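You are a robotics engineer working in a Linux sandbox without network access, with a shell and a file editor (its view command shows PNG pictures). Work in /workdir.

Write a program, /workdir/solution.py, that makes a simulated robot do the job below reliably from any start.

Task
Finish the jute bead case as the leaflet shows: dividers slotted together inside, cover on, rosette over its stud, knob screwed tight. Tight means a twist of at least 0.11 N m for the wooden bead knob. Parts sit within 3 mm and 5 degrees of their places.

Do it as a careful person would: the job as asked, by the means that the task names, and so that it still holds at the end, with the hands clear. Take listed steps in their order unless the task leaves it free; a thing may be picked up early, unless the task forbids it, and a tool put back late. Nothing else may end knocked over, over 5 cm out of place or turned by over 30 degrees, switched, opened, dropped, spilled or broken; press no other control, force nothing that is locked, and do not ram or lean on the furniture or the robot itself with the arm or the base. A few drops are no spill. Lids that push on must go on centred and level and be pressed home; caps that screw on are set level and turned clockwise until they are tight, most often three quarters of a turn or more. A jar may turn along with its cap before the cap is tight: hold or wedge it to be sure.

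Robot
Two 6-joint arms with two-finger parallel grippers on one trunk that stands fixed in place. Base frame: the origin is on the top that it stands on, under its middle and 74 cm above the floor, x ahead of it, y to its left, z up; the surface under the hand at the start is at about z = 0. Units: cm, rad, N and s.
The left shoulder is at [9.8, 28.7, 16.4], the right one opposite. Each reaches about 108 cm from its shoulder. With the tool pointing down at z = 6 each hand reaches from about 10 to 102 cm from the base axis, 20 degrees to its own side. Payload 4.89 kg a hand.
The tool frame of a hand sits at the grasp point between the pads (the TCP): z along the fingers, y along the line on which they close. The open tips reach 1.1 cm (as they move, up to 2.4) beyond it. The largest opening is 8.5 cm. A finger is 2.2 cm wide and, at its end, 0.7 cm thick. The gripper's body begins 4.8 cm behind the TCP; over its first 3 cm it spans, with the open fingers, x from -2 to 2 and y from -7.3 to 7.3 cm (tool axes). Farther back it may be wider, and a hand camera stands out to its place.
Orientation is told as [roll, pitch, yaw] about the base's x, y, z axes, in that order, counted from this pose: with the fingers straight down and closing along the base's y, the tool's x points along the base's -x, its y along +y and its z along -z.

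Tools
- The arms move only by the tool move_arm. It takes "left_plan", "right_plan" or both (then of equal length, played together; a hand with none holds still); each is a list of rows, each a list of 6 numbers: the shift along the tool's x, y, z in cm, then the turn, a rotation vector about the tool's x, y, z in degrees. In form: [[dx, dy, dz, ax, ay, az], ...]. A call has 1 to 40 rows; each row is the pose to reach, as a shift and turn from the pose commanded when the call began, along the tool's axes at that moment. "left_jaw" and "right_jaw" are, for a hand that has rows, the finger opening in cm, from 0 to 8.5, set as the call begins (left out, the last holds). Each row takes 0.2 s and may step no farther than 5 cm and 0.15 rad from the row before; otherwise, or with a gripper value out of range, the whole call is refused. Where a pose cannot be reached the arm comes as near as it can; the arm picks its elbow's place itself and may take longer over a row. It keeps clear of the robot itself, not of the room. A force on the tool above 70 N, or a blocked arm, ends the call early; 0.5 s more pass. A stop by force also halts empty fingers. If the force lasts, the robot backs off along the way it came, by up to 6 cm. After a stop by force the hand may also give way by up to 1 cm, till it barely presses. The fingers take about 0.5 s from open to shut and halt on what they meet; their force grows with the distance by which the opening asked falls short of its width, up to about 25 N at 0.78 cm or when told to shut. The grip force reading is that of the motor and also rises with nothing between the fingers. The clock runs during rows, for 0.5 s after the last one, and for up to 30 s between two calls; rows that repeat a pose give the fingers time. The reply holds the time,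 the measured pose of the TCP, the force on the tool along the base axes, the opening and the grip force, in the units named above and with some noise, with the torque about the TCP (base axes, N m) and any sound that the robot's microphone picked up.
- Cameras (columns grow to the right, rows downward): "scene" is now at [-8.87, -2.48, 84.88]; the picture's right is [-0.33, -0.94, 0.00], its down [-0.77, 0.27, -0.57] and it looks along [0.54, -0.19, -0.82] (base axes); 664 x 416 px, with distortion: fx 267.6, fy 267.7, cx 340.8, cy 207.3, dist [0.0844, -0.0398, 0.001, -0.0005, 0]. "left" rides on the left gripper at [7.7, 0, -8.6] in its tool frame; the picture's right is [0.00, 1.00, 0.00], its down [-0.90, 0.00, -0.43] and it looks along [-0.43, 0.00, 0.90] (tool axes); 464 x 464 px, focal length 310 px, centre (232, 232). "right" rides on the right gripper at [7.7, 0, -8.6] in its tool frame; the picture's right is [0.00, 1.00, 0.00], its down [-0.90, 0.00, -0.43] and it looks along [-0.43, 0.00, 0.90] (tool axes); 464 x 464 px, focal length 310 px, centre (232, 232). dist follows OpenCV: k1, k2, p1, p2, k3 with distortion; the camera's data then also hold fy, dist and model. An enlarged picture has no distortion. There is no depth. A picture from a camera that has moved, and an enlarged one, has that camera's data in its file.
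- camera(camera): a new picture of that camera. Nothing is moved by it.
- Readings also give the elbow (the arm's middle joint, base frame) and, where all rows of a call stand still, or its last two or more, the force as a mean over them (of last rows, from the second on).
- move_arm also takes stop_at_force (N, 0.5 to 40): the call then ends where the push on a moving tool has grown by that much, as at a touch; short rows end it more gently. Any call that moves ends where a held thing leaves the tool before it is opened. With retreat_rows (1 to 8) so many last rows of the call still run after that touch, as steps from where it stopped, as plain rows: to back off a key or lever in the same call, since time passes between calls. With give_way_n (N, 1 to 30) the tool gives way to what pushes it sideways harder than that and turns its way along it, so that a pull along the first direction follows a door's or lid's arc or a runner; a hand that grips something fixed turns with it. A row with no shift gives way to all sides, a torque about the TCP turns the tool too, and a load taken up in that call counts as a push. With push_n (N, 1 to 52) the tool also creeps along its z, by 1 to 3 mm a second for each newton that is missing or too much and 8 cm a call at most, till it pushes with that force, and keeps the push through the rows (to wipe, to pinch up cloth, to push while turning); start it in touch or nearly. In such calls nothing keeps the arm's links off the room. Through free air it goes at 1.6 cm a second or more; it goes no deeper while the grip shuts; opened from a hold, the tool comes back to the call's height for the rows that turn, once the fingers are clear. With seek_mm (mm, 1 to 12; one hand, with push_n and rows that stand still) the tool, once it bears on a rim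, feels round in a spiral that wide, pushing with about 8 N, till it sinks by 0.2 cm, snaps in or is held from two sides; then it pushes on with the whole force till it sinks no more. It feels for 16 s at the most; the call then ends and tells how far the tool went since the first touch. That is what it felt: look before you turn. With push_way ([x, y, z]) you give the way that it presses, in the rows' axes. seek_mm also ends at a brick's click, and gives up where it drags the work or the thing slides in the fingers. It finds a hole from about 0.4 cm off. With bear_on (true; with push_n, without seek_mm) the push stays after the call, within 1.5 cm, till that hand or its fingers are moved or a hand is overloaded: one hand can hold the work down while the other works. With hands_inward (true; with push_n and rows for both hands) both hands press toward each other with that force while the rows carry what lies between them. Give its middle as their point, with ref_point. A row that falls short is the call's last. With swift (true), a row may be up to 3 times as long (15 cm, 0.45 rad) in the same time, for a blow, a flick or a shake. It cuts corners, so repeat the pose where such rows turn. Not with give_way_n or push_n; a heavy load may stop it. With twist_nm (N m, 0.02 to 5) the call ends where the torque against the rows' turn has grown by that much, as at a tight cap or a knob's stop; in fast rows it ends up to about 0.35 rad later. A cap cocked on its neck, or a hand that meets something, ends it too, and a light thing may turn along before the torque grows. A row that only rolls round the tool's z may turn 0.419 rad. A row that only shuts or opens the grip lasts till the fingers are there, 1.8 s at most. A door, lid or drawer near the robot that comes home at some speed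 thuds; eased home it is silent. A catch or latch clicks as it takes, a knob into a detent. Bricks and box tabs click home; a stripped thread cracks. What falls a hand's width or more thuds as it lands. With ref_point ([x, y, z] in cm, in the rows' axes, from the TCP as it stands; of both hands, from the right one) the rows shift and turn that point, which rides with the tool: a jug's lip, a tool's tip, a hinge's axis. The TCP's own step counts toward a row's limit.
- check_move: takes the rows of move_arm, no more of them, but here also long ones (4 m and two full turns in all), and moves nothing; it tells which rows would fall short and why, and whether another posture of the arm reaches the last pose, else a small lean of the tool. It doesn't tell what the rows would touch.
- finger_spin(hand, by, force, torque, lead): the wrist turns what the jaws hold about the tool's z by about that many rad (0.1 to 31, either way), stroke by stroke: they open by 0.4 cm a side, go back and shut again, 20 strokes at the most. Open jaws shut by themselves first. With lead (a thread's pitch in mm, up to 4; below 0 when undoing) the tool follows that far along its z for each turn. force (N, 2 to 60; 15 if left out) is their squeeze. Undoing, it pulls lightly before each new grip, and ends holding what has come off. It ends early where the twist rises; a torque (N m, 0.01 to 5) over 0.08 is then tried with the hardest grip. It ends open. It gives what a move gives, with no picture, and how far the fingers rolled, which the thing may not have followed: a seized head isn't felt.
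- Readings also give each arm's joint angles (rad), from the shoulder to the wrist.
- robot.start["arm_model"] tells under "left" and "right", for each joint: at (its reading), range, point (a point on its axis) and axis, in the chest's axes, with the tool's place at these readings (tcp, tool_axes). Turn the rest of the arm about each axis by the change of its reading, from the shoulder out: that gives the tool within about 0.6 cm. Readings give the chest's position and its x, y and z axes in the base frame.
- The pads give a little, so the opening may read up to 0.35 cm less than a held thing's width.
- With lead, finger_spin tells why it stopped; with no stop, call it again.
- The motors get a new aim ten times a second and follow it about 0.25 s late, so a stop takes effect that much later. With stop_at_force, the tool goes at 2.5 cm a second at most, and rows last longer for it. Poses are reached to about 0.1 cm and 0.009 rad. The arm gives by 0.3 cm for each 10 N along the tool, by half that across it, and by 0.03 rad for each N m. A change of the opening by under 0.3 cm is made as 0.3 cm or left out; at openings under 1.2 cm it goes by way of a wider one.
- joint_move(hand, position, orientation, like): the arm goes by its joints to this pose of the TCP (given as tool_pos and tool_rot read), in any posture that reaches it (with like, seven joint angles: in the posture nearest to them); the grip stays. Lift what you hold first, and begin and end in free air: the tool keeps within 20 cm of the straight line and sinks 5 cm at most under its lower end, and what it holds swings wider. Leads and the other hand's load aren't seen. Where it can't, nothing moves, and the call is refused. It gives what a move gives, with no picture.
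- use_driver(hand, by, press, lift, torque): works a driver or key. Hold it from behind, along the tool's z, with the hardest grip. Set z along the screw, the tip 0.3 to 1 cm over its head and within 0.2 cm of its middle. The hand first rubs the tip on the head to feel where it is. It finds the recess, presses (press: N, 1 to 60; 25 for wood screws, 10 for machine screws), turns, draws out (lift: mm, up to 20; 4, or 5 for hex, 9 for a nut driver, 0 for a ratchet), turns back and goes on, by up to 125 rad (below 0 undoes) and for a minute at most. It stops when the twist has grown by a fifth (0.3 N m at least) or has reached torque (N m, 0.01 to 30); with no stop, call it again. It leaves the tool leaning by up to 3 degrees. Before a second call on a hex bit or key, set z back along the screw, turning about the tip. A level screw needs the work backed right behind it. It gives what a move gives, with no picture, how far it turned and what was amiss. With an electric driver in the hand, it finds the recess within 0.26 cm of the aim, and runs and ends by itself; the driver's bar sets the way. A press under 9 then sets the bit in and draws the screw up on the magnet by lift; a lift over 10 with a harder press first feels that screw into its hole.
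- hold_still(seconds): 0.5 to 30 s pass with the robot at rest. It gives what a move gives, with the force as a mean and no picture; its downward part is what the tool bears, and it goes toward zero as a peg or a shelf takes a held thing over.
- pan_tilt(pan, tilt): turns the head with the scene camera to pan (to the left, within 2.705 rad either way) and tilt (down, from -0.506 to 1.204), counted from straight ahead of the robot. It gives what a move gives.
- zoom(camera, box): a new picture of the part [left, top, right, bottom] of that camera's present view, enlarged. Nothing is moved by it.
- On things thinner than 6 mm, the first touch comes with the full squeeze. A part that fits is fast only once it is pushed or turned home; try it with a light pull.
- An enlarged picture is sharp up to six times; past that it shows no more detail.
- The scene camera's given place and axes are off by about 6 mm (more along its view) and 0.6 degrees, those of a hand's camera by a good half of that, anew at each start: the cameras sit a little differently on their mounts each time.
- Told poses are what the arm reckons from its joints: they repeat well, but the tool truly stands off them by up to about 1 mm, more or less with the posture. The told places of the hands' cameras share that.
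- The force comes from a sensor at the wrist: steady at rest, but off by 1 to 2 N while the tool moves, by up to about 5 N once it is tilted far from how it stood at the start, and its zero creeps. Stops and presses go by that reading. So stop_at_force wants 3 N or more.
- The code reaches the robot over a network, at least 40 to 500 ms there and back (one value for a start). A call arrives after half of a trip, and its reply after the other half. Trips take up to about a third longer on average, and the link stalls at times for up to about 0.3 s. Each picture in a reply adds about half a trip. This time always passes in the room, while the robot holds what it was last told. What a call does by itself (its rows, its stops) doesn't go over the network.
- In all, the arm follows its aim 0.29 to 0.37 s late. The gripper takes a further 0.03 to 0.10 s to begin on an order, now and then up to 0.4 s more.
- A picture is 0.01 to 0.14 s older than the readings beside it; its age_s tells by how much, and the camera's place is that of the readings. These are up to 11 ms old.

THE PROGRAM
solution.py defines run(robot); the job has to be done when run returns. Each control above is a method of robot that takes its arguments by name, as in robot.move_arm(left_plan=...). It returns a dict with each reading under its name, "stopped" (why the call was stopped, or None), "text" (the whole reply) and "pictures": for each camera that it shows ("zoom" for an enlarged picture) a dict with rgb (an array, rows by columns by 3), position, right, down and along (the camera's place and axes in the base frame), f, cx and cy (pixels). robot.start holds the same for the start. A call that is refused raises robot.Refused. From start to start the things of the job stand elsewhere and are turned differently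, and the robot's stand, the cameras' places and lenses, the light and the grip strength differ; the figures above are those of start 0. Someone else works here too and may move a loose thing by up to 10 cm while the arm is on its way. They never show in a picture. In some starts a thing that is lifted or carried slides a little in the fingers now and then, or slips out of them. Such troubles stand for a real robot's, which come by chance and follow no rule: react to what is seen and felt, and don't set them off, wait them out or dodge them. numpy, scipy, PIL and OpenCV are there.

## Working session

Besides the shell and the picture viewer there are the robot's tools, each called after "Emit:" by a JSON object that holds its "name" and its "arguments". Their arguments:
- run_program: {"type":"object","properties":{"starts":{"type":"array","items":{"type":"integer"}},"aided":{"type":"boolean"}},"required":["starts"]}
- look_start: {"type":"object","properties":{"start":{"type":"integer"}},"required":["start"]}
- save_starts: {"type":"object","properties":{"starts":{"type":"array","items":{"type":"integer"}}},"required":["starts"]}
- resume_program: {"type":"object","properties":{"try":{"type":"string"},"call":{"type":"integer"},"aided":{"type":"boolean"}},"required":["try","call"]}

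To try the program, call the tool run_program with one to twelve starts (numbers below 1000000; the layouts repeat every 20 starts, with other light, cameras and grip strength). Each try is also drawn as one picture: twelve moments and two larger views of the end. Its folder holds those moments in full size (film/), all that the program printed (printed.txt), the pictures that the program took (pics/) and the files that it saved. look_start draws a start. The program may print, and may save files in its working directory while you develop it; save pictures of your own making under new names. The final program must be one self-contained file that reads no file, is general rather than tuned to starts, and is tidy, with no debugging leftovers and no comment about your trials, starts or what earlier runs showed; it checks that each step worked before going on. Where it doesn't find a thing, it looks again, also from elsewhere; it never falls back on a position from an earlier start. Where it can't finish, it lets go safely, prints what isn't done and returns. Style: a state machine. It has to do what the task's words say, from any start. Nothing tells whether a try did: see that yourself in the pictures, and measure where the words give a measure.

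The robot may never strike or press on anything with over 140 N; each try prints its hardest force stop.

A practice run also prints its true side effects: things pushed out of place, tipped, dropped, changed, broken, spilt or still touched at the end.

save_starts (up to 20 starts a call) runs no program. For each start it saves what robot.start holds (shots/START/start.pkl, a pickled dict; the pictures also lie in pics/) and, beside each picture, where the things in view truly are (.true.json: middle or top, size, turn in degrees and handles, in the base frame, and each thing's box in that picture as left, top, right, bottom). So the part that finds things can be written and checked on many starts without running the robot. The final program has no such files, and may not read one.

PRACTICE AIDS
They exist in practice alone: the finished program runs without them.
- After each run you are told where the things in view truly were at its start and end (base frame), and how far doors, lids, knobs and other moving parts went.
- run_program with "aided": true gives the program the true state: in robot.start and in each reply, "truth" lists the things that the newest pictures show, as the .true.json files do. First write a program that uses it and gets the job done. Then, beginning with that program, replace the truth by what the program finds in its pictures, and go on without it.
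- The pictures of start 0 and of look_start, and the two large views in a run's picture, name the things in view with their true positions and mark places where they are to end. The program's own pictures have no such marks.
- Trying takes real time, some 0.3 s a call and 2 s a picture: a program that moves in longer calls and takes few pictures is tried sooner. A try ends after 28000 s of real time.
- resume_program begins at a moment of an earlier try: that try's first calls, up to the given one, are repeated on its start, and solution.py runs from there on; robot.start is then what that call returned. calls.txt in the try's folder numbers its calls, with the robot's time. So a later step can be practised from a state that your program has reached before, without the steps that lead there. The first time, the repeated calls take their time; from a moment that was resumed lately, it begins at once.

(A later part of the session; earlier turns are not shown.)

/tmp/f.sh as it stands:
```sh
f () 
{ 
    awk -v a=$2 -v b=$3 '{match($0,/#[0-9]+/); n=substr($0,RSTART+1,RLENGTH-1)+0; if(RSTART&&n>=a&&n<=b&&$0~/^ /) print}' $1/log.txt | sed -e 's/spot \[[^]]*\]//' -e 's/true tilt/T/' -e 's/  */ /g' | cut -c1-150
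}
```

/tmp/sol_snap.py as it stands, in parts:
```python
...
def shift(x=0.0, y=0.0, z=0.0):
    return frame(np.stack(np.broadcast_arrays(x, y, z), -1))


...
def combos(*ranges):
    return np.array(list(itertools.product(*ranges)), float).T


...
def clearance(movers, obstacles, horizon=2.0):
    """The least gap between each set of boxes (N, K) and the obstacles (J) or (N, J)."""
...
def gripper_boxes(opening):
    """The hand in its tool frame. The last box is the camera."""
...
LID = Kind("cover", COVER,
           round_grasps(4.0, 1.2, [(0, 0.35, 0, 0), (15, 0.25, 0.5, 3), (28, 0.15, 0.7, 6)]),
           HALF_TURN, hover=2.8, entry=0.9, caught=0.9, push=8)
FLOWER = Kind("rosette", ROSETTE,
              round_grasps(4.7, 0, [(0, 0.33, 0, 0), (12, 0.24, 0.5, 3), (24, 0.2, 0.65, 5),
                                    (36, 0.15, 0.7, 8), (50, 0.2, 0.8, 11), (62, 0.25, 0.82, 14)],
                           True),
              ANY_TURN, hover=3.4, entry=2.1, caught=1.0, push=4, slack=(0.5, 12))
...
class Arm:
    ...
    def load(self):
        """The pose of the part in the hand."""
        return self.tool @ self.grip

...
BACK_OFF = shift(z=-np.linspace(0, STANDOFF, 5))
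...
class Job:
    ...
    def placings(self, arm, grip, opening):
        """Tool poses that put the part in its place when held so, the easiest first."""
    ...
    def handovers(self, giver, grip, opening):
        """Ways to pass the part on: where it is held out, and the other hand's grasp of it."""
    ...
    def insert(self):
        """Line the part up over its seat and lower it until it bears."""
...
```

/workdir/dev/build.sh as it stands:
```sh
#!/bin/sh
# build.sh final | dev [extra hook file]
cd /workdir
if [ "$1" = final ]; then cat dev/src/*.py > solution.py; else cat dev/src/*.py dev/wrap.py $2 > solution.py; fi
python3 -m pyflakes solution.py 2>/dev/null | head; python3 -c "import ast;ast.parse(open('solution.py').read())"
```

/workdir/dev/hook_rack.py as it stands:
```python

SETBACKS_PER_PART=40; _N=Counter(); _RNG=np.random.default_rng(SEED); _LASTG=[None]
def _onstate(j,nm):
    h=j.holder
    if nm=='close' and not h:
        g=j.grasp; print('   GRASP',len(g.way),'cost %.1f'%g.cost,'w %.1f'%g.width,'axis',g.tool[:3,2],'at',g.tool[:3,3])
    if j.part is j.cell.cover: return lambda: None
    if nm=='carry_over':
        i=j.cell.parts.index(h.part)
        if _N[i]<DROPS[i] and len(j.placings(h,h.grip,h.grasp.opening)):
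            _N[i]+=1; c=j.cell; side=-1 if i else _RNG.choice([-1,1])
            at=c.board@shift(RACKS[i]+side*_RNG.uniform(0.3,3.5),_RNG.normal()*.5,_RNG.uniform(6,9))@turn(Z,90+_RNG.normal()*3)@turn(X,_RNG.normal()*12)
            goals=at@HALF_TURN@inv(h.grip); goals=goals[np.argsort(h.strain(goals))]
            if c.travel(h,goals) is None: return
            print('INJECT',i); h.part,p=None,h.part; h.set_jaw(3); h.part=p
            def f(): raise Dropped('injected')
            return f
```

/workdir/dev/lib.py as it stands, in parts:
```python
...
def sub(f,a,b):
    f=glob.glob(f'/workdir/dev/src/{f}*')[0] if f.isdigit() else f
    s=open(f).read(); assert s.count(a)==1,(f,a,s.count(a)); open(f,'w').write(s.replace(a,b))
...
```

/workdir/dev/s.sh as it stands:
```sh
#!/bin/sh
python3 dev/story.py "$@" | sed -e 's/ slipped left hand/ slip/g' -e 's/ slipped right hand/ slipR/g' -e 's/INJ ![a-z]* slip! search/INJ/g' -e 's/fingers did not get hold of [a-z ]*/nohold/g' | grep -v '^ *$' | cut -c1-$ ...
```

```bash
cd /workdir && sed -n 40,295p dev/src/30_parts.py; sed -n 290,306p dev/src/70_job.py
```

```text
        blocks += [(x, (5.8 * s, 6.8 * s), 2.1) for x in ((-9.3, -6), (-0.6, 0.6), (6, 9.3))]
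        blocks += [((x + 0.18 * s, x + 0.88 * s), (-half, half), 2.0)
                   for x, half in zip(RACKS, (5, 5, 3.5, 3.5, 3.5))]
    return np.array([box(x, y, (-2, top)) for x, y, top in blocks])


def divider_shape(length, slots, slotted_side, colour):
    """A divider along x with z up. slotted_side is 1 for slots from above, -1 from below."""
    half, edge = length / 2, 1.9 * slotted_side
    stops = [-half + 0.3, *(x + d for x in slots for d in (-0.45, 0.45)), half - 0.3]
    rows, skin = [], []
    for face in (Y, -Y):
        for z in (-0.3, 1.2):
            ends = (np.array([x, 0, z]) + 0.15 * face for x in (0.4 - half, half - 0.4))
            skin.append(line(*ends, face, face, 1.0))

        def add(a, b, side, spacing=0.6):
            ends = (np.array([x, 0, z]) + 0.15 * face for x, z in (a, b))
            rows.append(line(*ends, face, side, spacing))

        add((-half + 0.2, -edge), (half - 0.2, -edge), -slotted_side * Z)
        for a, b in zip(stops[::2], stops[1::2]):
            add((a, edge), (b, edge), slotted_side * Z)
        for end in (1, -1):
            add((end * half, -1.7), (end * half, 1.7), end * X, 0.4)
        for x, d in itertools.product(slots, (-0.16, 0.16)):
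            add((x + d, 0.05 * edge), (x + d, 0.8 * edge), face, 0.4)
    skin = np.vstack(skin)
    return Shape(np.vstack(rows), box((-half, half), (-0.15, 0.15), (-1.9, 1.9))[None],
                 clarity=0.7, sides=((shift(z=1.9), length), (shift(z=-1.9), length)),
                 colour=colour, skin=skin[np.abs(skin[:, :1] - slots).min(1) > 0.35], mottling=0.15)


def stud_edges(length, spacing):
    profile = [(0.3, STUD_TOP - length), (0.3, STUD_TOP - 0.15), (0.2, STUD_TOP), (0, STUD_TOP)]
    return np.vstack([lathe(profile, spacing, 20), ring(0.2, STUD_TOP, count=20)])


TAN, PURPLE, PINK, RUST = (28, 85, 0.06), (-55, 22, 0.15), (-5, 19, 0.35), (14, 33, 0.33)
DOWN = (0, -1)
CASE = Shape(np.vstack([tinted(rectangle(16.4, 11.4, RIM, 0.7), bright=1),
                        tinted(rectangle(15, 10, RIM, 0.3), bright=-1)]), NO_BOXES, clarity=0.7)
STUD = Shape(stud_edges(1.1, 0.1), NO_BOXES, contrasts=(0.5, 1, 1))
COVER = Shape(
    np.vstack([tinted(piping(16.12, 11.12, 0.52, 0.18), bright=1, red=-0.5, yellow=-0.7),
               rectangle(16.34, 11.34, 0.07, 0.7, DOWN, (0.8, 0.6), True),
               ring(1.97, BOSS_TOP, count=24), stud_edges(2.0, 0.3)[::2]]),
    np.array([box((-8.2, 8.2), (-5.7, 5.7), (0, 0.65)), box((-7.4, 7.4), (-4.9, 4.9), (-0.7, 0)),
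              box((-2, 2), (-2, 2), (0.65, BOSS_TOP)),
              box((-0.3, 0.3), (-0.3, 0.3), (BOSS_TOP, STUD_TOP))]),
    contrasts=(0.7, 1, 1), roughness=0.07, clarity=0.54,
    sides=((shift(0, 5.6, 0.5), 16.4), (shift(8.1, 0, 0.5) @ turn(Z, 90), 11.4)))
ROSETTE = Shape(
    np.vstack([tinted(lathe([(0, -0.45), (2.3, -0.45), (2.39, -0.33), (2.39, 0), (2.28, 0.13),
                             (0, 0.13)], 0.2, 48), red=0.6, yellow=-0.8),
               tinted(ring(0.82, 0.28), red=-1, yellow=1),
               tinted(ring(0.39, 0.36, count=20), red=0.3, yellow=-1),
               ring(0.35, -0.45, DOWN, DOWN, count=20)]),
    turn(Z, [0, 45, 90, 135]) @ box((-2.4, 2.4), (-1, 1), (-0.45, 0.45)),
    contrasts=(0.1, 0.25, 2), roughness=0.05, clarity=0.52, colour=PINK,
    skin=np.vstack([ring(1.3, 0.3, count=8), ring(1.95, 0.2, count=12),
                    ring(2.39, -0.15, (1, 0), count=20),
                    ring(0.62, -0.45, DOWN, count=12), ring(1.9, -0.45, DOWN, count=12)]))
KNOB = Shape(
    np.vstack([lathe([(0, -1), (0.86, -1), (1.19, -0.56), (1.19, 0.56), (0.86, 1), (0, 1)], 0.15),
               ring(0.33, 1, count=24), ring(0.33, -1, DOWN, DOWN, count=24)]),
    box((-1.2, 1.2), (-1.2, 1.2), (-1, 1))[None], contrasts=(0.5, 1, 1.5), clarity=0.62,
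    colour=RUST,
    skin=np.vstack([ring(0.65, 1, count=10), ring(0.65, -1, DOWN, count=10),
                    ring(1.19, 0.3, (1, 0), count=14), ring(1.19, -0.3, (1, 0), count=14)]))
# The leaflet stands on the origin and leans back along x.
LEAN = turn(Y, 27)
SHEET = carry(LEAN, np.array([(0, 21, 29.7), (0, 21, 0), (0, -21, 0), (0, -21, 29.7)]))
LEAFLET = Shape(np.vstack([line(a, b, -X, -X, 1.5) for a, b in zip(SHEET, SHEET[1:])]),
                np.array([LEAN @ box((-0.3, 8), (-21.5, 21.5), (0, 30)),
                          box((6, 20), (-21.5, 21.5), (0, 10))]))


@dataclass(eq=False)
class Grasp:
    way: np.ndarray  # the tool's poses in the part's frame, from its approach until it shuts
    grip: np.ndarray  # the part in the tool's frame, once it is held
    width: float
    opening: float
    closed: float  # the opening asked for to hold the part
    cost: float
    feel: float  # how much deeper the fingers go, unless they touch something

    @property
    def tool(self):
        return self.way[0]


def pinch(point, approach, closing, width, depth, cost, aside=0.0, room=1.5, feel=0.0):
    """The grasp that has this point on the pads: depth from their ends, aside from their middle."""
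    across = np.cross(closing, approach)
    position = np.asarray(point, float) + approach * (depth - fingertip(width)) + across * aside
    tool = frame(position, np.stack([across, closing, approach], 1))
    return Grasp(tool[None], inv(tool), width, width + room, max(width - 1, 0), cost, feel)


def face_grasps(length):
    """Of a divider by its faces, from any edge."""
    half, grasps = length / 2, []
    for closing, side, way in itertools.product((1, -1), repeat=3):
        for x, lean in itertools.product({0, 1.9, 3.4, half - 1.4}, (0, 12, -12, 25, -25, 45, -45)):
            if x or way > 0:
                approach = turn(Y, lean)[:3, 2] * -side
                grasps.append(pinch((x * way, 0, 1.9 * side), approach, Y * closing, 0.3,
                                    1.6 - abs(lean) / 100, x + abs(lean) / 8))
        for lean, z in ((0, 0), (30, 0.8), (55, 1.4)):
            approach = turn(Y, -lean * side * way)[:3, 0] * -way
            grasps.append(pinch((half * way, 0, z * side), approach, Y * closing, 0.3, 1.8, 6))
    return grasps


def edge_grasps(boxes, pose):
    """Across the width of a divider that lies about flat: square to it, or with level tips."""
    half, grasps = boxes[0, 0, 0], []
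    roll = np.degrees(np.arctan2(pose[2, 2], pose[2, 1]))
    square = 180 * round(roll / 180)
    level = np.clip(roll - square, -7, 7)
    stations = np.outer((1, -1), (half - 0.2, half - 0.7, half - 1.4, half - 2.4, 2.0, 0.0))
    for (slant, depth), x, lean, closing in itertools.product(
            ((0, 0.7), (0, 0.08), (level, 0.5), (level, -0.1)), np.unique(stations), (0, 20, -20),
            (1, -1)):
        rolled, at_end = turn(X, square + slant), abs(x) > half - 0.5
        point = x * X - 1.9 * np.sin(np.radians(abs(slant))) * rolled[:3, 1]
        _, up, across = (rolled @ turn(Z, lean))[:3, :3].T
        if not (lean and at_end) and (depth > 0 or abs(level) < 7):
            grasps.append(pinch(point, -up, closing * across, 3.8, depth - abs(lean) / 160,
                                8 - 3 * depth + abs(lean) / 4 + 3 * at_end,
                                0.7 * np.sign(lean) * closing, room=1.0, feel=0.5))
    return grasps


def scoops(boxes, pose):
    """Of a divider that lies aslant: a finger goes under its high edge and swings it up."""
    half, grasps = boxes[0, 0, 0], []
    upper, high = np.copysign(1, pose[2, 1:3])
    slant = np.arctan2(abs(pose[2, 2]), abs(pose[2, 1]))
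    if not 0.15 < slant < 1.45:
        return grasps
    lying = frame((0, -0.15 * upper, -1.9 * high),
                  np.stack([-upper * high * X, high * Z, upper * Y], 1))
    ground = lying @ turn(X, -np.degrees(slant))  # on the low edge, with y level and z up
    lifted = shift(z=0.35)
    for end, closing, rise, room, depth, beyond in itertools.product(
            (X, -X), (1, -1), np.clip(np.degrees(slant) + (35, 45, 55), 0, (70, 80, 90)),
            (2, 3), (2.2, 1.6), (0, 0.5, 0.9, 1.3)):
        _, along, over = turn(X, rise)[:3, :3].T
        grasp = pinch(end * (half - 1.2) + 3.8 * along + 0.15 * over, -along, closing * over, 0.3,
                      depth, 2 + rise / 10 + room - depth + 2 * beyond, room=room)
        tip = (grasp.tool @ shift(0, -closing * grasp.opening / 2, fingertip(grasp.opening)))[:3, 3]
        under = shift(0, np.maximum(3.8 * np.cos(slant) + (0.4, -0.85) - tip[1], 0),
                      max(0.75 * over[2] + 0.2, 3.8 * np.sin(slant) - 1.4) - tip[2])
        way = ground @ [*frame(end * beyond) @ [*under, lifted], lifted] @ grasp.tool
        if clearance(way[:1, None] @ gripper_boxes(grasp.opening), boxes, 0.3)[0] > 0.2:
            grasps.append(replace(grasp, way=way, grip=grasp.grip @ turn(X, rise) @ inv(lying)))
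    return grasps


def round_grasps(width, height, holds, upturned=False):
    """Across a round body at this height; holds lists (lean, depth, aside, cost)."""
    grasps = []
    for yaw, (lean, depth, aside, cost) in itertools.product(range(0, 360, 15), holds):
        for way in (1, -1) if lean else (1,):
            for over in (0, 180) if upturned else (0,):
                axes = (turn(Z, yaw) @ turn(Y, way * lean + over))[:3, :3]
                grasps.append(pinch(Z * height, -axes[:, 2], axes[:, 1], width, depth, cost,
                                    way * aside, room=1.7))
    return grasps


@dataclass(eq=False)
class Kind:
    name: str
    shape: Shape
    grasps: list
    symmetries: np.ndarray
    hover: float  # how high over its seat it is measured in the hand
    entry: float  # how high over its seat it starts to engage
    caught: float  # how high over its seat it may be let go
    push: float  # N
    slack: tuple = (0.25, 4)  # how far from its place it may be seen, in cm and degrees
    thread: float = 0.0  # how far it is screwed down from its seat to its place

    def grasps_at(self, pose):
        """The grasps with which to pick the part up where it lies so."""
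        if self not in DIVIDERS:
            return self.grasps
        return self.grasps + edge_grasps(self.shape.boxes, pose) + scoops(self.shape.boxes, pose)

    def face(self, pose):
        """The normal of the part's broad side, which a camera should not see edge-on."""
        return None if self is BEAD else pose[:3, 1 if self in DIVIDERS else 2]

    def tilt(self, poses):
        """How many degrees the part is from lying the right way up."""
        upward = poses[..., 2, 1 if self in DIVIDERS else 2]
        return np.degrees(np.arccos(np.clip(upward if self in (LID, FLOWER) else abs(upward), -1, 1)))


HALF_TURN, ANY_TURN = turn(Z, [0, 180]), turn(Z, np.arange(0, 360, 15))
LONG = Kind("long divider", divider_shape(14.85, (-3.8, 0, 3.8), 1, TAN), face_grasps(14.8),
            HALF_TURN, hover=6.8, entry=3.6, caught=2.6, push=5)
SHORT = Kind("short divider", divider_shape(9.8, (-1.7, 1.7), -1, PURPLE), face_grasps(9.8),
             HALF_TURN, hover=6.8, entry=3.8, caught=1.6, push=5)
LID = Kind("cover", COVER,
           round_grasps(4.0, 1.2, [(0, 0.35, 0, 0), (15, 0.25, 0.5, 3), (28, 0.15, 0.7, 6)]),
           HALF_TURN, hover=2.8, entry=0.9, caught=0.9, push=8)
FLOWER = Kind("rosette", ROSETTE,
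              round_grasps(4.7, 0, [(0, 0.33, 0, 0), (12, 0.24, 0.5, 3), (24, 0.2, 0.65, 5),
                                    (36, 0.15, 0.7, 8), (50, 0.2, 0.8, 11), (62, 0.25, 0.82, 14)],
                           True),
              ANY_TURN, hover=3.4, entry=2.1, caught=1.0, push=4, slack=(0.5, 12))
BEAD = Kind("knob", KNOB,
            round_grasps(2.4, 0, [(0, 0.65, 0, 0), (15, 0.6, 0, 2), (30, 0.55, 0.2, 3),
                                  (45, 0.5, 0.3, 4), (45, 0.5, -0.3, 4), (60, 0.5, -0.3, 6),
                                  (85, 0.6, 0, 9)], True),
            np.concatenate([ANY_TURN, turn(X, 180) @ ANY_TURN]),
            hover=1.9, entry=0.6, caught=0.3, push=4, slack=(0.25, 15), thread=0.6)
DIVIDERS = (LONG, SHORT)
FROM_ABOVE = pinch((0, 0, 0), -Z, Y, 2.4, 0.6, 0)  # the grasp for turning the knob
PITCH = 1.0  # mm
TWIST = 0.16  # N m, with a margin over the 0.11 that counts as tight


@dataclass(eq=False)
class Part:
    kind: Kind
    place: np.ndarray  # in the frame of the board, or of the part that it goes on
    on: "Part" = None
    pose: np.ndarray = None  # None while it is held or lost
    near: np.ndarray = None  # where it was last known to be
    done: bool = False


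def nearest_place(part, pose, place):
    """The place, turned as far toward the pose as the part's symmetry allows."""
    places = place @ part.kind.symmetries
    place = places[norm(difference(pose, places)[:, 3:], axis=1).argmin()]
    if part.on:
        return frame(place[:3, 3], rotation(swing(pose[:3, 2], place[:3, 2])) @ pose[:3, :3])
    return place


def kit():
    """The parts in the leaflet's order."""
    middle = FLOOR + 1.9
    parts = [Part(LONG, shift(0, y, middle)) for y in (-1.7, 1.7)]
    parts += [Part(SHORT, shift(x, 0, middle) @ turn(Z, 90)) for x in (-3.8, 0, 3.8)]
    cover = Part(LID, shift(z=RIM))
    return parts + [cover, Part(FLOWER, shift(z=BOSS_TOP + 0.45), cover),
                    Part(BEAD, shift(z=BOSS_TOP + 1.92), cover)]

        turning = norm(difference(arm.aim, tools)[:, 3:], axis=1)
        return tools[np.argsort(arm.strain(tools) + turning / 2 + 4 * arm.crossing(tools))]

    def handovers(self, giver, grip, opening):
        """Ways to pass the part on: where it is held out, and the other hand's grasp of it."""
        cell, part, taker = self.cell, self.part, self.cell.other(giver)
        in_the_way = np.concatenate(inv(grip) @ BACK_OFF[:, None] @ gripper_boxes(opening))
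        grasps = part.kind.grasps
        hands = np.array([np.concatenate(grasp.tool @ BACK_OFF[::2, None] @ gripper_boxes(grasp.opening))
                          for grasp in grasps])
        apart = np.concatenate([clearance(some, in_the_way, 2.5) for some in np.array_split(hands, 20)])
        for index in np.argsort([grasp.cost for grasp in grasps] - 6 * apart):
            grasp = grasps[index]
            tools = np.array([inv(grip), grasp.tool])
            if (apart[index] < 1.6 or degrees_between(*tools[:, :3, 2]) > 2 * STEEPEST
                    or not len(self.placings(taker, grasp.grip, grasp.opening))):
                continue
```

```bash
cd /workdir && cat > /tmp/e.py <<'E'
import sys; sys.path.insert(0,'dev')
from lib import sub,between
sub('70','''    def placings(self, arm, grip, opening):''','''    def placings(self, arm, grip, grasp):''')
sub('70','''        for height in (0, part.kind.hover):
            gaps = cell.gaps(arm, shift(z=height) @ tools, gripper_boxes(opening), [part], True)
            tools = tools[gaps > 0.1]
''','''        hand = np.concatenate([gripper_boxes(grasp.width), gripper_boxes(grasp.opening)])
        for height in (0, part.kind.hover):
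            tools = tools[cell.gaps(arm, shift(z=height) @ tools, hand, [part], True) > 0.1]
''')
sub('70','''    def handovers(self, giver, grip, opening):''','''    def handovers(self, giver, grip, held):''')
sub('70','''        in_the_way = np.concatenate(inv(grip) @ BACK_OFF[:, None] @ gripper_boxes(opening))
        grasps = part.kind.grasps
        hands = np.array([np.concatenate(grasp.tool @ BACK_OFF[::2, None] @ gripper_boxes(grasp.opening))
                          for grasp in grasps])
        apart = np.concatenate([clearance(some, in_the_way, 2.5) for some in np.array_split(hands, 20)])
''','''        hand, grasps = gripper_boxes(held.opening), part.kind.grasps
        in_the_way = np.concatenate(inv(grip) @ BACK_OFF[:, None] @ hand)
        sweeps = [np.concatenate(grasp.tool @ BACK_OFF[::2, None] @ gripper_boxes(grasp.opening))
                  for grasp in grasps]
        apart = np.concatenate([clearance(some, in_the_way, 2.5)
                                for some in np.array_split(sweeps, 20)])
''')
sub('70','self.placings(taker, grasp.grip, grasp.opening)','self.placings(taker, grasp.grip, grasp)')
sub('70','cell.gaps(giver, giving, gripper_boxes(opening), [part], True)','cell.gaps(giver, giving, hand, [part], True)')
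sub('70','''            useful = (grasp for grasp in self.grasps(arm)
                      if test(arm, grasp.grip, grasp.opening))
''','''            useful = (grasp for grasp in self.grasps(arm) if test(arm, grasp.grip, grasp))
''')
sub('70','self.handovers(giver, giver.grip, giver.grasp.opening)','self.handovers(giver, giver.grip, giver.grasp)')
sub('70','self.placings(arm, arm.grip, arm.grasp.opening)','self.placings(arm, arm.grip, arm.grasp)')
sub('70','room < 0 and not part.on','room < -0.1 and not part.on')
sub('30','''        for x, lean in itertools.product({0, 1.9, 3.4, half - 1.4}, (0, 12, -12, 25, -25, 45, -45)):
''','''        for x, lean in itertools.product(stations, (0, 12, -12, 25, -25, 45, -45)):
''')
sub('30','''    half, grasps = length / 2, []
    for closing, side''','''    half, grasps = length / 2, []
    stations = (0, 1.9, 3.4, min(half - 1.4, 5.6))
    for closing, side''')
E
python3 /tmp/e.py; grep -n "placings(\|handovers(" dev/*.py dev/src/*.py | cut -c1-150; python3 dev/ev2.py runs/047_start80 386 400 all | cut -c1-260; . /tmp/f.sh; f runs/047_start80 126 152 | cut -c1-200
```

```text
dev/d4.py:10:    gs=list(j.grasps(a)); us=[g for g in gs if len(j.placings(a,m.inv(g.tool),g.opening))]
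dev/d4.py:15:        if gap>-float(sys.argv[4] if len(sys.argv)>4 else .15): print('  z',tools[i][:3,2],'y',tools[i][:3,1],'cost',g.cost,'gap %.2f'%ga
dev/hook_rack.py:10:        if _N[i]<DROPS[i] and len(j.placings(h,h.grip,h.grasp.opening)):
dev/src/70_job.py:282:    def placings(self, arm, grip, grasp):
dev/src/70_job.py:293:    def handovers(self, giver, grip, held):
dev/src/70_job.py:306:                    or not len(self.placings(taker, grasp.grip, grasp))):
dev/src/70_job.py:338:        tests = ((lambda *hold: len(self.placings(*hold)), 40),
dev/src/70_job.py:339:                 (lambda *hold: next(self.handovers(*hold), None), 3))
dev/src/70_job.py:438:        for pose, grasp in itertools.islice(self.handovers(giver, giver.grip, giver.grasp), 4):
dev/src/70_job.py:481:        seats = self.placings(arm, arm.grip, arm.grasp)[:8]
 #126 move_arm left [34.77, 7.51, 8.43] F [-1.0, -0.6, 0.9] w 4.79 stopped in row 12 (left hand): the force on the tool changed by as much as was aske
 #136 f20 close long x2 sup 0.40 st 0.43 [14 11]/[67 21] UNSEEN sc 6 [34.04 0.02 14.56] tilt 46.4 yaw 5.9 ERR [-0.86 -1.48 10.56] T 89 yaw -87
 #144 f21 close long x2 sup 0.36 st 0.33 [19 5]/[73 22] UNSEEN sc 4 [34.01 0.2 14.19] tilt 48.8 yaw 8.6 ERR [-0.89 -1.3 10.19] T 89 yaw -87
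 #152 f22 close long x2 sup 0.39 st 0.33 [15 10]/[67 23] UNSEEN sc 6 [33.99 -0.13 14.63] tilt 46.1 yaw 5.4 ERR [-0.91 -1.63 10.63] T 89 yaw -87Traceback (most recent call last):
  File "/workdir/dev/ev2.py", line 14, in <module>
    k=cnt[t['name']]=cnt.get(t['name'],0)+1; key=(t['name'],k); v=np.array([*t['centre'],t['tilt']/10])
                                                                                         ~^^^^^^^^
KeyError: 'tilt'
```

```bash
cd /workdir && sed -i "s/t\['tilt'\]/t.get('tilt',0)/g" dev/ev2.py; sed -i 's/h.grasp.opening))/h.grasp))/' dev/hook_rack.py; python3 dev/ev2.py runs/047_start80 122 172 all | cut -c1-230;  python3 dev/ev2.py runs/047_start80 390 400 all | cut -c1-330
```

```text
122 L 32.6 2.3 13.9 w 4.79   |
123 L 34.9 6.0 13.3 w 4.79   |
125 close L 34.8 6.6 11.4 w 4.79   |
126 L 34.8 7.5 8.4 w 4.79  in row 12 (left hand): the force on the tool changed by as muc |
127 L 34.8 7.5 8.6 w 2.9 F[-1.4, -0.8, 3.6]  |
128 L 34.8 7.5 13.8 w 2.8   |
130 carry_over hand_over R 36.0 -35.7 33.0 w 8.5   |
132 L 40.5 3.5 15.7 w 2.8   |
134 R 35.5 -5.2 19.5 w 1.78   |
138 close carry_over hand_over R 36.0 -35.7 33.0 w 1.78   |
140 L 40.5 3.5 15.7 w 2.8   |
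142 R 35.5 -5.2 19.5 w 1.78   |
146 close carry_over hand_over R 36.0 -35.7 33.0 w 1.78   |
148 L 40.4 3.5 15.7 w 2.8   |
150 R 35.4 -5.2 19.6 w 1.78   |
153 close set_down L 40.4 3.5 15.7 w 2.8   |
155 L 12.4 14.3 4.6 w 2.8   |
156 L 12.5 14.3 2.4 w 2.8  in row 7 (left hand): the force on the tool changed by as much |
157 L 12.5 14.2 2.4 w 4.79   |
158 L 12.5 14.3 9.4 w 4.79   |
160 review L 24.3 0.3 19.3 w 4.79   |
163 L 39.7 4.5 19.3 w 4.79   |
166 find L 22.4 5.2 12.9 w 4.79   |
169 L 18.7 1.5 10.8 w 4.79   |
172 search L 22.5 1.3 23.1 w 4.79   |
390 L 22.9 21.5 10.1 w 2.27   |
393 reach L 19.9 19.7 8.1 w 4.79   |
395 close L 20.1 19.8 6.2 w 4.79   |
396 L 20.4 19.8 3.0 w 4.79   |
397 L 20.4 19.7 3.1 w 3.81  in row 4 (left hand): the force on the tool passed its limit a |
398 L 20.4 19.7 9.9 w 3.81   | short1 [17.0 21.9 7.4] t93 y-31
400 carry_over hand_over L 38.4 1.6 15.4 w 3.81   | short1 [34.2 0.0 14.0] t45 y1
```

```bash
cd /workdir && cat > /tmp/w.py <<'E'
import sys,pickle,glob,collections,numpy as np
D=collections.defaultdict(list)
for r in sorted(glob.glob('runs/034_*')+glob.glob('runs/04[4-7]_*')):
    try: S=[pickle.loads(x) for x in pickle.load(open(r+'/snap.pkl','rb'))]
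    except Exception as e: continue
    for a,b in zip(S,S[1:]):
        if a['state']=='close':
            for arm in b['arms']:
                if arm['part'] is not None: D[(max(arm['part'],4),round(arm['grasp']['width'],1))].append(round(arm['width']-arm['grasp']['closed'],2))
for k,v in D.items(): print(k,len(v),sorted(v)[:6],sorted(v)[-3:])
E
python3 /tmp/w.py; cat runs/047_start80/printed.txt | head; grep -n "passed its limit" -r runs/047_start80/log.txt | cut -c1-300
```

```text
(4, 0.3) 257 [0.0, 0.0, 0.0, 0.0, 0.0, 0.0] [0.33, 0.33, 0.6]
(5, 4.0) 23 [0.16, 0.16, 0.19, 0.19, 0.19, 0.19] [0.29, 0.32, 0.32]
(6, 4.7) 23 [0.42, 0.46, 0.46, 0.46, 0.47, 0.49] [0.58, 0.58, 0.59]
(7, 2.4) 24 [0.86, 0.87, 0.88, 0.88, 0.92, 0.92] [1.01, 1.02, 1.02]
(4, 3.8) 33 [0.0, 0.0, 0.0, 0.0, 0.0, 0.03] [1.02, 1.02, 1.04]
setbacks 11 | [find] cover #583 t=1226.5 cpu=181
177:   #397 move_arm left [20.44, 19.67, 3.14] F [0.2, -0.4, 0.3] w 3.81 stopped in row 4 (left hand): the force on the tool passed its limit at 70 N (the readings are from after the stop); the commanded pose is now the measured one stopped in row 4 (left hand): the force on the tool passed its limi
```

```bash
cd /workdir && cat > /tmp/e.py <<'E'
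import sys; sys.path.insert(0,'dev')
from lib import sub,between
sub('70','''        if not reached or not 0.09 < arm.width - grasp.closed < 1.4:
''','''        least = 0.09 if part.kind.soft else 0.3 * (grasp.width - grasp.closed)
        if not reached or not least < arm.width - grasp.closed < 1.4:
''')
sub('30','''    thread: float = 0.0  # how far it is screwed down from its seat to its place
''','''    thread: float = 0.0  # how far it is screwed down from its seat to its place
    soft: bool = False  # whether it gives in the fingers
''')
sub('30','hover=2.8, entry=0.9, caught=0.9, push=8)','hover=2.8, entry=0.9, caught=0.9, push=8, soft=True)')
sub('30','push=4, slack=(0.5, 12))','push=4, slack=(0.5, 12), soft=True)')
sub('40','''        soft = self.part.kind in (LID, FLOWER)
        scale = np.diag([1, self.width / self.grasp.width if soft else 1, 1, 1])
''','''        scale = np.diag([1, self.width / self.grasp.width if self.part.kind.soft else 1, 1, 1])
''')
sub('50','combos(range(16, 48, 4), range(-40, 41, 4))','combos(range(18, 46, 3), range(-40, 41, 4))')
sub('50','''        return None


    def views''','''        return None

    def views''')
E
python3 /tmp/e.py; dev/build.sh dev; ls
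```

```text
data
dev
pics
runs
shots
solution.py
start0
```

Emit:
{"name": "run_program", "arguments": {"starts": [81,82,83,84,85,86,87,88,89,90,91,92], "aided": true}}

```text
start 81: the program ran to its end; ended at 774 s after 331 calls; force stops 0; side effects: none; picture: runs/048_start81/film.png
truly, at the start (base frame, cm): long card divider middle [32.5, 14.0, 2.8], turned 0.0 degrees; long card divider middle [32.5, 19.5, 2.8], turned 0.0 degrees; short card divider middle [32.5, 25.0, 2.8], turned 0.0 degrees; short card divider middle [32.5, 30.5, 2.8], turned 0.0 degrees; short card divider middle [32.5, 36.0, 2.8], turned 0.0 degrees; bead case cover middle [32.5, -21.0, 3.2], turned -90.0 degrees; pierced rosette middle [21.3, -26.3, 1.3], turned -94.0 degrees; wooden bead knob middle [21.7, -12.9, 1.9], turned 97.0 degrees; bead case leaflet middle [58.9, 0.6, 13.3], turned -98.0 degrees; jute bead case middle [32.5, 0.5, 3.5], turned -90.0 degrees; project board middle [32.5, 0.5, 1.4], turned -90.0 degrees
truly, at the end (base frame, cm): long card divider middle [34.2, 0.5, 3.3], turned -90.0 degrees; long card divider middle [30.8, 0.5, 3.3], turned -90.0 degrees; short card divider middle [32.5, -3.4, 3.3], turned 0.0 degrees; short card divider middle [32.6, 0.5, 3.3], turned 0.0 degrees; short card divider middle [32.6, 4.3, 3.3], turned 0.0 degrees; bead case cover middle [32.5, 0.4, 7.7], turned -90.0 degrees; pierced rosette middle [32.4, 0.5, 8.3], turned -136.0 degrees; wooden bead knob middle [32.5, 0.4, 9.8], turned 97.0 degrees
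setbacks 2 | The bead case is finished.

start 82: the simulator could not run this start; take another

start 83: the program ran to its end; ended at 752 s after 315 calls; force stops 0; side effects: none; picture: runs/048_start83/film.png
truly, at the start (base frame, cm): long card divider middle [32.5, 14.0, 2.8], turned 0.0 degrees; long card divider middle [32.5, 19.5, 2.8], turned 0.0 degrees; short card divider middle [32.5, 25.0, 2.8], turned 0.0 degrees; short card divider middle [32.5, 30.5, 2.8], turned 0.0 degrees; short card divider middle [32.5, 36.0, 2.8], turned 0.0 degrees; bead case cover middle [34.3, -19.8, 3.2], turned 76.0 degrees; pierced rosette middle [12.5, -25.4, 0.5], turned 142.0 degrees; wooden bead knob middle [44.7, -32.8, 1.4], turned -113.0 degrees; bead case leaflet middle [58.4, 0.7, 13.3], turned -98.0 degrees; jute bead case middle [32.5, 0.5, 3.5], turned -90.0 degrees; project board middle [32.5, 0.5, 1.4], turned -90.0 degrees
truly, at the end (base frame, cm): short card divider middle [32.5, -3.3, 3.3], turned 0.0 degrees; bead case cover middle [32.5, 0.5, 7.7], turned 91.0 degrees; pierced rosette middle [32.5, 0.5, 8.3], turned 120.0 degrees; wooden bead knob middle [32.5, 0.5, 9.8], turned -124.0 degrees
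setbacks 1 | The bead case is finished.

start 84: the program ran to its end; ended at 722 s after 300 calls; force stops 0; side effects: none; picture: runs/048_start84/film.png
truly, at the start (base frame, cm): long card divider middle [27.5, 19.0, 2.8], turned 0.0 degrees; long card divider middle [27.5, 24.5, 2.8], turned 0.0 degrees; short card divider middle [27.5, 30.0, 2.8], turned 0.0 degrees; short card divider middle [27.5, 35.5, 2.8], turned 0.0 degrees; short card divider middle [27.5, 41.0, 2.8], turned 0.0 degrees; bead case cover middle [31.4, -15.3, 3.2], turned 2.0 degrees; pierced rosette middle [17.1, -29.6, 1.4], turned -71.0 degrees; wooden bead knob middle [35.8, -29.2, 1.9], turned 99.0 degrees; bead case leaflet middle [51.4, 6.7, 13.3], turned -90.0 degrees; jute bead case middle [27.5, 5.5, 3.5], turned -90.0 degrees; project board middle [27.5, 5.5, 1.4], turned -90.0 degrees
truly, at the end (base frame, cm): long card divider middle [29.2, 5.5, 3.3], turned -89.0 degrees; long card divider middle [25.8, 5.5, 3.3], turned -89.0 degrees; short card divider middle [27.5, 1.7, 3.3], turned 0.0 degrees; short card divider middle [27.5, 5.5, 3.3], turned 0.0 degrees; short card divider middle [27.4, 9.3, 3.3], turned 0.0 degrees; bead case cover middle [27.5, 5.4, 7.7], turned 91.0 degrees; pierced rosette middle [27.6, 5.4, 8.3], turned -128.0 degrees; wooden bead knob middle [27.5, 5.4, 9.8], turned 74.0 degrees; bead case leaflet middle [51.4, 6.7, 13.3], turned -90.0 degrees; jute bead case middle [27.5, 5.5, 3.5], turned -90.0 degrees; project board middle [27.5, 5.5, 1.4], turned -90.0 degrees
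setbacks 0 | The bead case is finished.

start 85: the program ran to its end; ended at 921 s after 361 calls; force stops 0; side effects: none; picture: runs/048_start85/film.png
truly, at the start (base frame, cm): long card divider middle [32.5, 14.0, 2.8], turned 0.0 degrees; long card divider middle [32.5, 19.5, 2.8], turned 0.0 degrees; short card divider middle [32.5, 25.0, 2.8], turned 0.0 degrees; short card divider middle [32.5, 30.5, 2.8], turned 0.0 degrees; short card divider middle [32.5, 36.0, 2.8], turned 0.0 degrees; bead case cover middle [32.5, -21.0, 3.2], turned -90.0 degrees; pierced rosette middle [21.6, -36.2, 1.4], turned -119.0 degrees; wooden bead knob middle [42.5, -22.4, 1.9], turned 145.0 degrees; bead case leaflet middle [59.0, -10.1, 13.3], turned -88.0 degrees; jute bead case middle [32.5, 0.5, 3.5], turned -90.0 degrees; project board middle [32.5, 0.5, 1.4], turned -90.0 degrees
truly, at the end (base frame, cm): long card divider middle [34.2, 0.4, 3.3], turned 90.0 degrees; long card divider middle [30.8, 0.4, 3.3], turned -90.0 degrees; short card divider middle [32.6, -3.4, 3.3], turned 0.0 degrees; short card divider middle [32.5, 0.4, 3.3], turned 0.0 degrees; short card divider middle [32.5, 4.2, 3.3], turned 1.0 degrees; bead case cover middle [32.6, 0.4, 7.7], turned -89.0 degrees; pierced rosette middle [32.6, 0.4, 8.3], turned -128.0 degrees; wooden bead knob middle [32.6, 0.4, 9.8], turned -20.0 degrees; bead case leaflet middle [59.0, -10.1, 13.3], turned -88.0 degrees; light switch rocker middle [73.5, -52.0, 45.3], turned to 7.0 degrees (shut -7.0, open 7.0)
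truly, parts that move: light switch rocker turns from -7 (shut) to 7 (open) degrees: 7 at the start, 7 to 7 on the way, 7 at the end
setbacks 2 | The bead case is finished.

start 86: the program ran to its end; ended at 725 s after 274 calls; force stops 0; side effects: none; picture: runs/048_start86/film.png
truly, at the start (base frame, cm): long card divider middle [32.5, 4.0, 2.8], turned 0.0 degrees; long card divider middle [32.5, 9.5, 2.8], turned 0.0 degrees; short card divider middle [32.5, 15.0, 2.8], turned 0.0 degrees; short card divider middle [32.5, 20.5, 2.8], turned 0.0 degrees; short card divider middle [32.5, 26.0, 2.8], turned 0.0 degrees; bead case cover middle [36.8, -28.8, 3.2], turned -45.0 degrees; pierced rosette middle [22.6, -36.5, 1.4], turned -91.0 degrees; wooden bead knob middle [42.9, -46.8, 1.9], turned -156.0 degrees; bead case leaflet middle [59.8, -5.0, 13.3], turned -89.0 degrees; jute bead case middle [32.5, -9.5, 3.5], turned -90.0 degrees; project board middle [32.5, -9.5, 1.4], turned -90.0 degrees
truly, at the end (base frame, cm): long card divider middle [34.2, -9.5, 3.3], turned -89.0 degrees; long card divider middle [30.8, -9.6, 3.3], turned -89.0 degrees; short card divider middle [32.6, -13.3, 3.3], turned 1.0 degrees; short card divider middle [32.5, -9.6, 3.3], turned 1.0 degrees; short card divider middle [32.5, -5.7, 3.3], turned 1.0 degrees; bead case cover middle [32.5, -9.6, 7.7], turned -89.0 degrees; pierced rosette middle [32.6, -9.5, 8.3], turned -103.0 degrees; wooden bead knob middle [32.5, -9.6, 9.8], turned -155.0 degrees; jute bead case middle [32.5, -9.5, 3.5], turned -89.0 degrees; project board middle [32.5, -9.5, 1.4], turned -90.0 degrees
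setbacks 0 | The bead case is finished.

start 87: the program ran to its end; ended at 781 s after 329 calls; force stops 0; side effects: none; picture: runs/048_start87/film.png
truly, at the start (base frame, cm): long card divider middle [32.5, 9.0, 2.8], turned 0.0 degrees; long card divider middle [32.5, 14.5, 2.8], turned 0.0 degrees; short card divider middle [32.5, 20.0, 2.8], turned 0.0 degrees; short card divider middle [32.5, 25.5, 2.8], turned 0.0 degrees; short card divider middle [32.5, 31.0, 2.8], turned 0.0 degrees; bead case cover middle [38.1, -23.9, 3.2], turned -81.0 degrees; pierced rosette middle [21.8, -36.6, 1.4], turned 131.0 degrees; wooden bead knob middle [40.2, -46.0, 1.1], turned -177.0 degrees; bead case leaflet middle [59.9, 6.0, 13.3], turned -94.0 degrees; jute bead case middle [32.5, -4.5, 3.5], turned -90.0 degrees; project board middle [32.5, -4.5, 1.4], turned -90.0 degrees
truly, at the end (base frame, cm): long card divider middle [34.2, -4.7, 3.3], turned -90.0 degrees; long card divider middle [30.8, -4.6, 3.3], turned -89.0 degrees; short card divider middle [32.5, -8.4, 3.3], turned 0.0 degrees; short card divider middle [32.5, -4.6, 3.3], turned -1.0 degrees; short card divider middle [32.5, -0.8, 3.3], turned -1.0 degrees; bead case cover middle [32.5, -4.6, 7.7], turned -89.0 degrees; pierced rosette middle [32.5, -4.7, 8.3], turned 155.0 degrees; wooden bead knob middle [32.5, -4.6, 9.8], turned -133.0 degrees; jute bead case middle [32.5, -4.6, 3.5], turned -89.0 degrees
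setbacks 2 | The bead case is finished.

start 88: the program ran to its end; ended at 703 s after 316 calls; force stops 0; side effects: none; picture: runs/048_start88/film.png
truly, at the start (base frame, cm): long card divider middle [32.5, 14.0, 2.8], turned 0.0 degrees; long card divider middle [32.5, 19.5, 2.8], turned 0.0 degrees; short card divider middle [32.5, 25.0, 2.8], turned 0.0 degrees; short card divider middle [32.5, 30.5, 2.8], turned 0.0 degrees; short card divider middle [32.5, 36.0, 2.8], turned 0.0 degrees; bead case cover middle [36.5, -20.4, 3.2], turned -63.0 degrees; pierced rosette middle [20.7, -38.2, 1.1], turned 170.0 degrees; wooden bead knob middle [19.2, -19.7, 1.1], turned 82.0 degrees; bead case leaflet middle [59.8, -4.4, 13.3], turned -90.0 degrees; jute bead case middle [32.5, 0.5, 3.5], turned -90.0 degrees; project board middle [32.5, 0.5, 1.4], turned -90.0 degrees
truly, at the end (base frame, cm): bead case cover middle [32.5, 0.5, 7.7], turned -89.0 degrees; pierced rosette middle [32.6, 0.5, 8.3], turned 117.0 degrees; wooden bead knob middle [32.5, 0.5, 9.8], turned 123.0 degrees; light switch rocker middle [73.5, -52.0, 45.3], turned to 7.0 degrees (shut -7.0, open 7.0)
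truly, parts that move: light switch rocker turns from -7 (shut) to 7 (open) degrees: 7 at the start, 7 to 7 on the way, 7 at the end
setbacks 2 | The bead case is finished.

start 89: the program ran to its end; ended at 670 s after 279 calls; force stops 0; side effects: none; picture: runs/048_start89/film.png
truly, at the start (base frame, cm): long card divider middle [32.5, 14.0, 2.8], turned 0.0 degrees; long card divider middle [32.5, 19.5, 2.8], turned 0.0 degrees; short card divider middle [32.5, 25.0, 2.8], turned 0.0 degrees; short card divider middle [32.5, 30.5, 2.8], turned 0.0 degrees; short card divider middle [32.5, 36.0, 2.8], turned 0.0 degrees; bead case cover middle [36.7, -19.7, 3.2], turned -109.0 degrees; pierced rosette middle [22.6, -31.3, 1.4], turned 119.0 degrees; wooden bead knob middle [36.7, -32.1, 1.9], turned 66.0 degrees; bead case leaflet middle [59.3, -8.1, 13.3], turned -90.0 degrees; jute bead case middle [32.5, 0.5, 3.5], turned -90.0 degrees; project board middle [32.5, 0.5, 1.4], turned -90.0 degrees
truly, at the end (base frame, cm): long card divider middle [34.2, 0.4, 3.3], turned -91.0 degrees; long card divider middle [30.8, 0.5, 3.3], turned -90.0 degrees; short card divider middle [32.4, -3.3, 3.3], turned 0.0 degrees; short card divider middle [32.5, 0.5, 3.3], turned -1.0 degrees; short card divider middle [32.5, 4.3, 3.3], turned 0.0 degrees; bead case cover middle [32.5, 0.5, 7.7], turned -91.0 degrees; pierced rosette middle [32.5, 0.5, 8.3], turned 119.0 degrees; wooden bead knob middle [32.5, 0.5, 9.8], turned 95.0 degrees; bead case leaflet middle [59.3, -8.1, 13.3], turned -90.0 degrees
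setbacks 0 | The bead case is finished.

start 90: the program ran to its end; ended at 789 s after 301 calls; force stops 0; side effects: none; picture: runs/048_start90/film.png
truly, at the start (base frame, cm): long card divider middle [32.5, 4.0, 2.8], turned 0.0 degrees; long card divider middle [32.5, 9.5, 2.8], turned 0.0 degrees; short card divider middle [32.5, 15.0, 2.8], turned 0.0 degrees; short card divider middle [32.5, 20.5, 2.8], turned 0.0 degrees; short card divider middle [32.5, 26.0, 2.8], turned 0.0 degrees; bead case cover middle [32.5, -31.0, 3.2], turned -90.0 degrees; pierced rosette middle [31.3, -49.3, 1.1], turned 96.0 degrees; wooden bead knob middle [38.5, -43.3, 1.9], turned -77.0 degrees; bead case leaflet middle [58.6, -15.1, 13.3], turned -95.0 degrees; jute bead case middle [32.5, -9.5, 3.5], turned -90.0 degrees; project board middle [32.5, -9.5, 1.4], turned -90.0 degrees
truly, at the end (base frame, cm): long card divider middle [34.2, -9.5, 3.3], turned -90.0 degrees; long card divider middle [30.8, -9.5, 3.3], turned -89.0 degrees; short card divider middle [32.5, -13.3, 3.3], turned 0.0 degrees; short card divider middle [32.5, -9.5, 3.3], turned 0.0 degrees; short card divider middle [32.5, -5.7, 3.3], turned 1.0 degrees; bead case cover middle [32.5, -9.5, 7.7], turned -89.0 degrees; pierced rosette middle [32.6, -9.5, 8.3], turned -174.0 degrees; wooden bead knob middle [32.5, -9.5, 9.8], turned -78.0 degrees; bead case leaflet middle [58.6, -15.1, 13.3], turned -95.0 degrees; jute bead case middle [32.5, -9.5, 3.5], turned -89.0 degrees; project board middle [32.5, -9.5, 1.4], turned -90.0 degrees
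setbacks 0 | The bead case is finished.

start 91: the program ran to its end; ended at 773 s after 287 calls; force stops 0; side effects: none; picture: runs/048_start91/film.png
truly, at the start (base frame, cm): long card divider middle [32.5, 14.0, 2.8], turned 0.0 degrees; long card divider middle [32.5, 19.5, 2.8], turned 0.0 degrees; short card divider middle [32.5, 25.0, 2.8], turned 0.0 degrees; short card divider middle [32.5, 30.5, 2.8], turned 0.0 degrees; short card divider middle [32.5, 36.0, 2.8], turned 0.0 degrees; bead case cover middle [30.7, -19.1, 3.2], turned 71.0 degrees; pierced rosette middle [14.9, -27.3, 0.5], turned -15.0 degrees; wooden bead knob middle [42.4, -30.8, 1.9], turned -40.0 degrees; bead case leaflet middle [58.9, 10.2, 13.3], turned -90.0 degrees; jute bead case middle [32.5, 0.5, 3.5], turned -90.0 degrees; project board middle [32.5, 0.5, 1.4], turned -90.0 degrees
truly, at the end (base frame, cm): long card divider middle [34.3, 0.4, 3.3], turned -90.0 degrees; long card divider middle [30.8, 0.5, 3.3], turned -90.0 degrees; short card divider middle [32.6, -3.4, 3.3], turned -3.0 degrees; short card divider middle [32.5, 0.5, 3.3], turned -2.0 degrees; short card divider middle [32.5, 4.3, 3.3], turned -2.0 degrees; bead case cover middle [32.5, 0.4, 7.7], turned 90.0 degrees; pierced rosette middle [32.6, 0.4, 8.3], turned -65.0 degrees; wooden bead knob middle [32.5, 0.4, 9.8], turned -53.0 degrees; bead case leaflet middle [58.9, 10.2, 13.3], turned -90.0 degrees; light switch rocker middle [73.5, -52.0, 45.3], turned to 7.0 degrees (shut -7.0, open 7.0)
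truly, parts that move: light switch rocker turns from -7 (shut) to 7 (open) degrees: 7 at the start, 7 to 7 on the way, 7 at the end
setbacks 0 | The bead case is finished.

start 92: the program ran to its end; ended at 731 s after 329 calls; force stops 0; side effects: none; picture: runs/048_start92/film.png
truly, at the start (base frame, cm): long card divider middle [32.5, 14.0, 2.8], turned 0.0 degrees; long card divider middle [32.5, 19.5, 2.8], turned 0.0 degrees; short card divider middle [32.5, 25.0, 2.8], turned 0.0 degrees; short card divider middle [32.5, 30.5, 2.8], turned 0.0 degrees; short card divider middle [32.5, 36.0, 2.8], turned 0.0 degrees; bead case cover middle [32.5, -21.0, 3.2], turned -90.0 degrees; pierced rosette middle [21.9, -35.3, 1.4], turned -76.0 degrees; wooden bead knob middle [44.6, -26.2, 1.4], turned 128.0 degrees; bead case leaflet middle [60.2, 6.1, 13.3], turned -83.0 degrees; jute bead case middle [32.5, 0.5, 3.5], turned -90.0 degrees; project board middle [32.5, 0.5, 1.4], turned -90.0 degrees
truly, at the end (base frame, cm): long card divider middle [34.2, 0.5, 3.3], turned -89.0 degrees; long card divider middle [30.7, 0.5, 3.3], turned -89.0 degrees; short card divider middle [32.5, -3.3, 3.3], turned 1.0 degrees; short card divider middle [32.4, 0.5, 3.3], turned 1.0 degrees; short card divider middle [32.4, 4.3, 3.3], turned 0.0 degrees; bead case cover middle [32.4, 0.5, 7.7], turned -89.0 degrees; pierced rosette middle [32.5, 0.5, 8.3], turned -100.0 degrees; wooden bead knob middle [32.4, 0.5, 9.8], turned 91.0 degrees
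setbacks 1 | The bead case is finished.
```

```bash
cd /workdir; dev/s.sh runs/048_* | cut -c1-400 | paste -sd' ' | sed 's/== /\n/g' | sed 's/G1\/[0-9.]*\/0.3//g' | cut -c1-520; awk 'length>100{print FILENAME": "FNR": "length}' dev/src/*.py
```

```text
048_start81 long=0.5 long=0.4 short=0.8  !short slip! search#143 (32.5 30.4 2.8 t3 y-180) short=0.6  !short slip! search#190 (32.4 35.9 2.8 t0 y-180) short=0.9 cover=1.1 rosette=0.8 knob=0.6  The bead case is finished. 
048_start83 long=0.6 long=0.7 short=0.4 short=0.3 short=0.5  !cover is not seen in its place! (32.4 0.7 8.1 t4 y89) cover=0.5 rosette=1.2 knob=1.0  The bead case is finished. 
048_start84 long=1.5 long=1.1 short=1.2 short=1.4 short=0.9 cover=0.7 rosette=0.4 knob=0.8  The bead case is finished. 
048_start85 !long slip! search#57 (32.4 5.7 6.3 t90 y-49) hand_over#94 long=0.6 long=0.1 short=0.5 short=0.5 short=0.3 cover=1.4 rosette=2.0  !knob slipR! search#301 (42.0 -19.4 2.1 t90 y16) knob=1.5  The bead case is finished. 
048_start86 long=0.3 long=0.7 short=0.4 short=0.3 short=0.3 cover=0.8 rosette=2.2 knob=0.4  The bead case is finished. 
048_start87 !long slip! search#63 (32.5 9.0 2.8 t0 y-0) long=1.0 long=0.8 short=1.0 short=1.0 short=0.7 cover=1.5  !rosette slipR! search#246 (35.9 -8.6 7.4 t3 y-2) rosette=1.1 knob=1.5  The bead case is finished. 
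048_start88 long=0.6  !long is not seen in hand! long=1.2 short=0.4 short=0.7 short=0.5  !cover is not seen in its place! (32.8 0.3 8.1 t4 y88) cover=0.6 rosette=2.1 knob=0.4  The bead case is finished. 
048_start89 long=0.5 long=0.3 short=0.7 short=0.4 short=0.8 cover=1.2 rosette=1.9 knob=0.8  The bead case is finished. 
048_start90 long=0.5 long=0.6 short=0.7 short=0.7 short=0.8 cover=0.4 rosette=0.8 knob=1.0  The bead case is finished. 
048_start91 long=0.6 long=0.4 short=0.6 short=0.5 short=0.8 cover=0.3 rosette=1.0 knob=0.9  The bead case is finished. 
048_start92 !long slip! search#63 (32.5 14.2 2.8 t4 y180) long=1.3 long=1.2 short=0.7 short=0.2 short=0.8 cover=0.3 rosette=1.3 knob=0.7  The bead case is finished.
dev/src/20_vision.py: 385: 101
dev/src/30_parts.py: 242: 102
dev/src/40_arm.py: 51: 102
dev/src/50_cell.py: 58: 112
dev/src/50_cell.py: 95: 103
dev/src/50_cell.py: 134: 103
dev/src/50_cell.py: 212: 105
dev/src/60_search.py: 102: 101
dev/src/70_job.py: 249: 103
dev/src/70_job.py: 335: 103
dev/src/70_job.py: 349: 102
```

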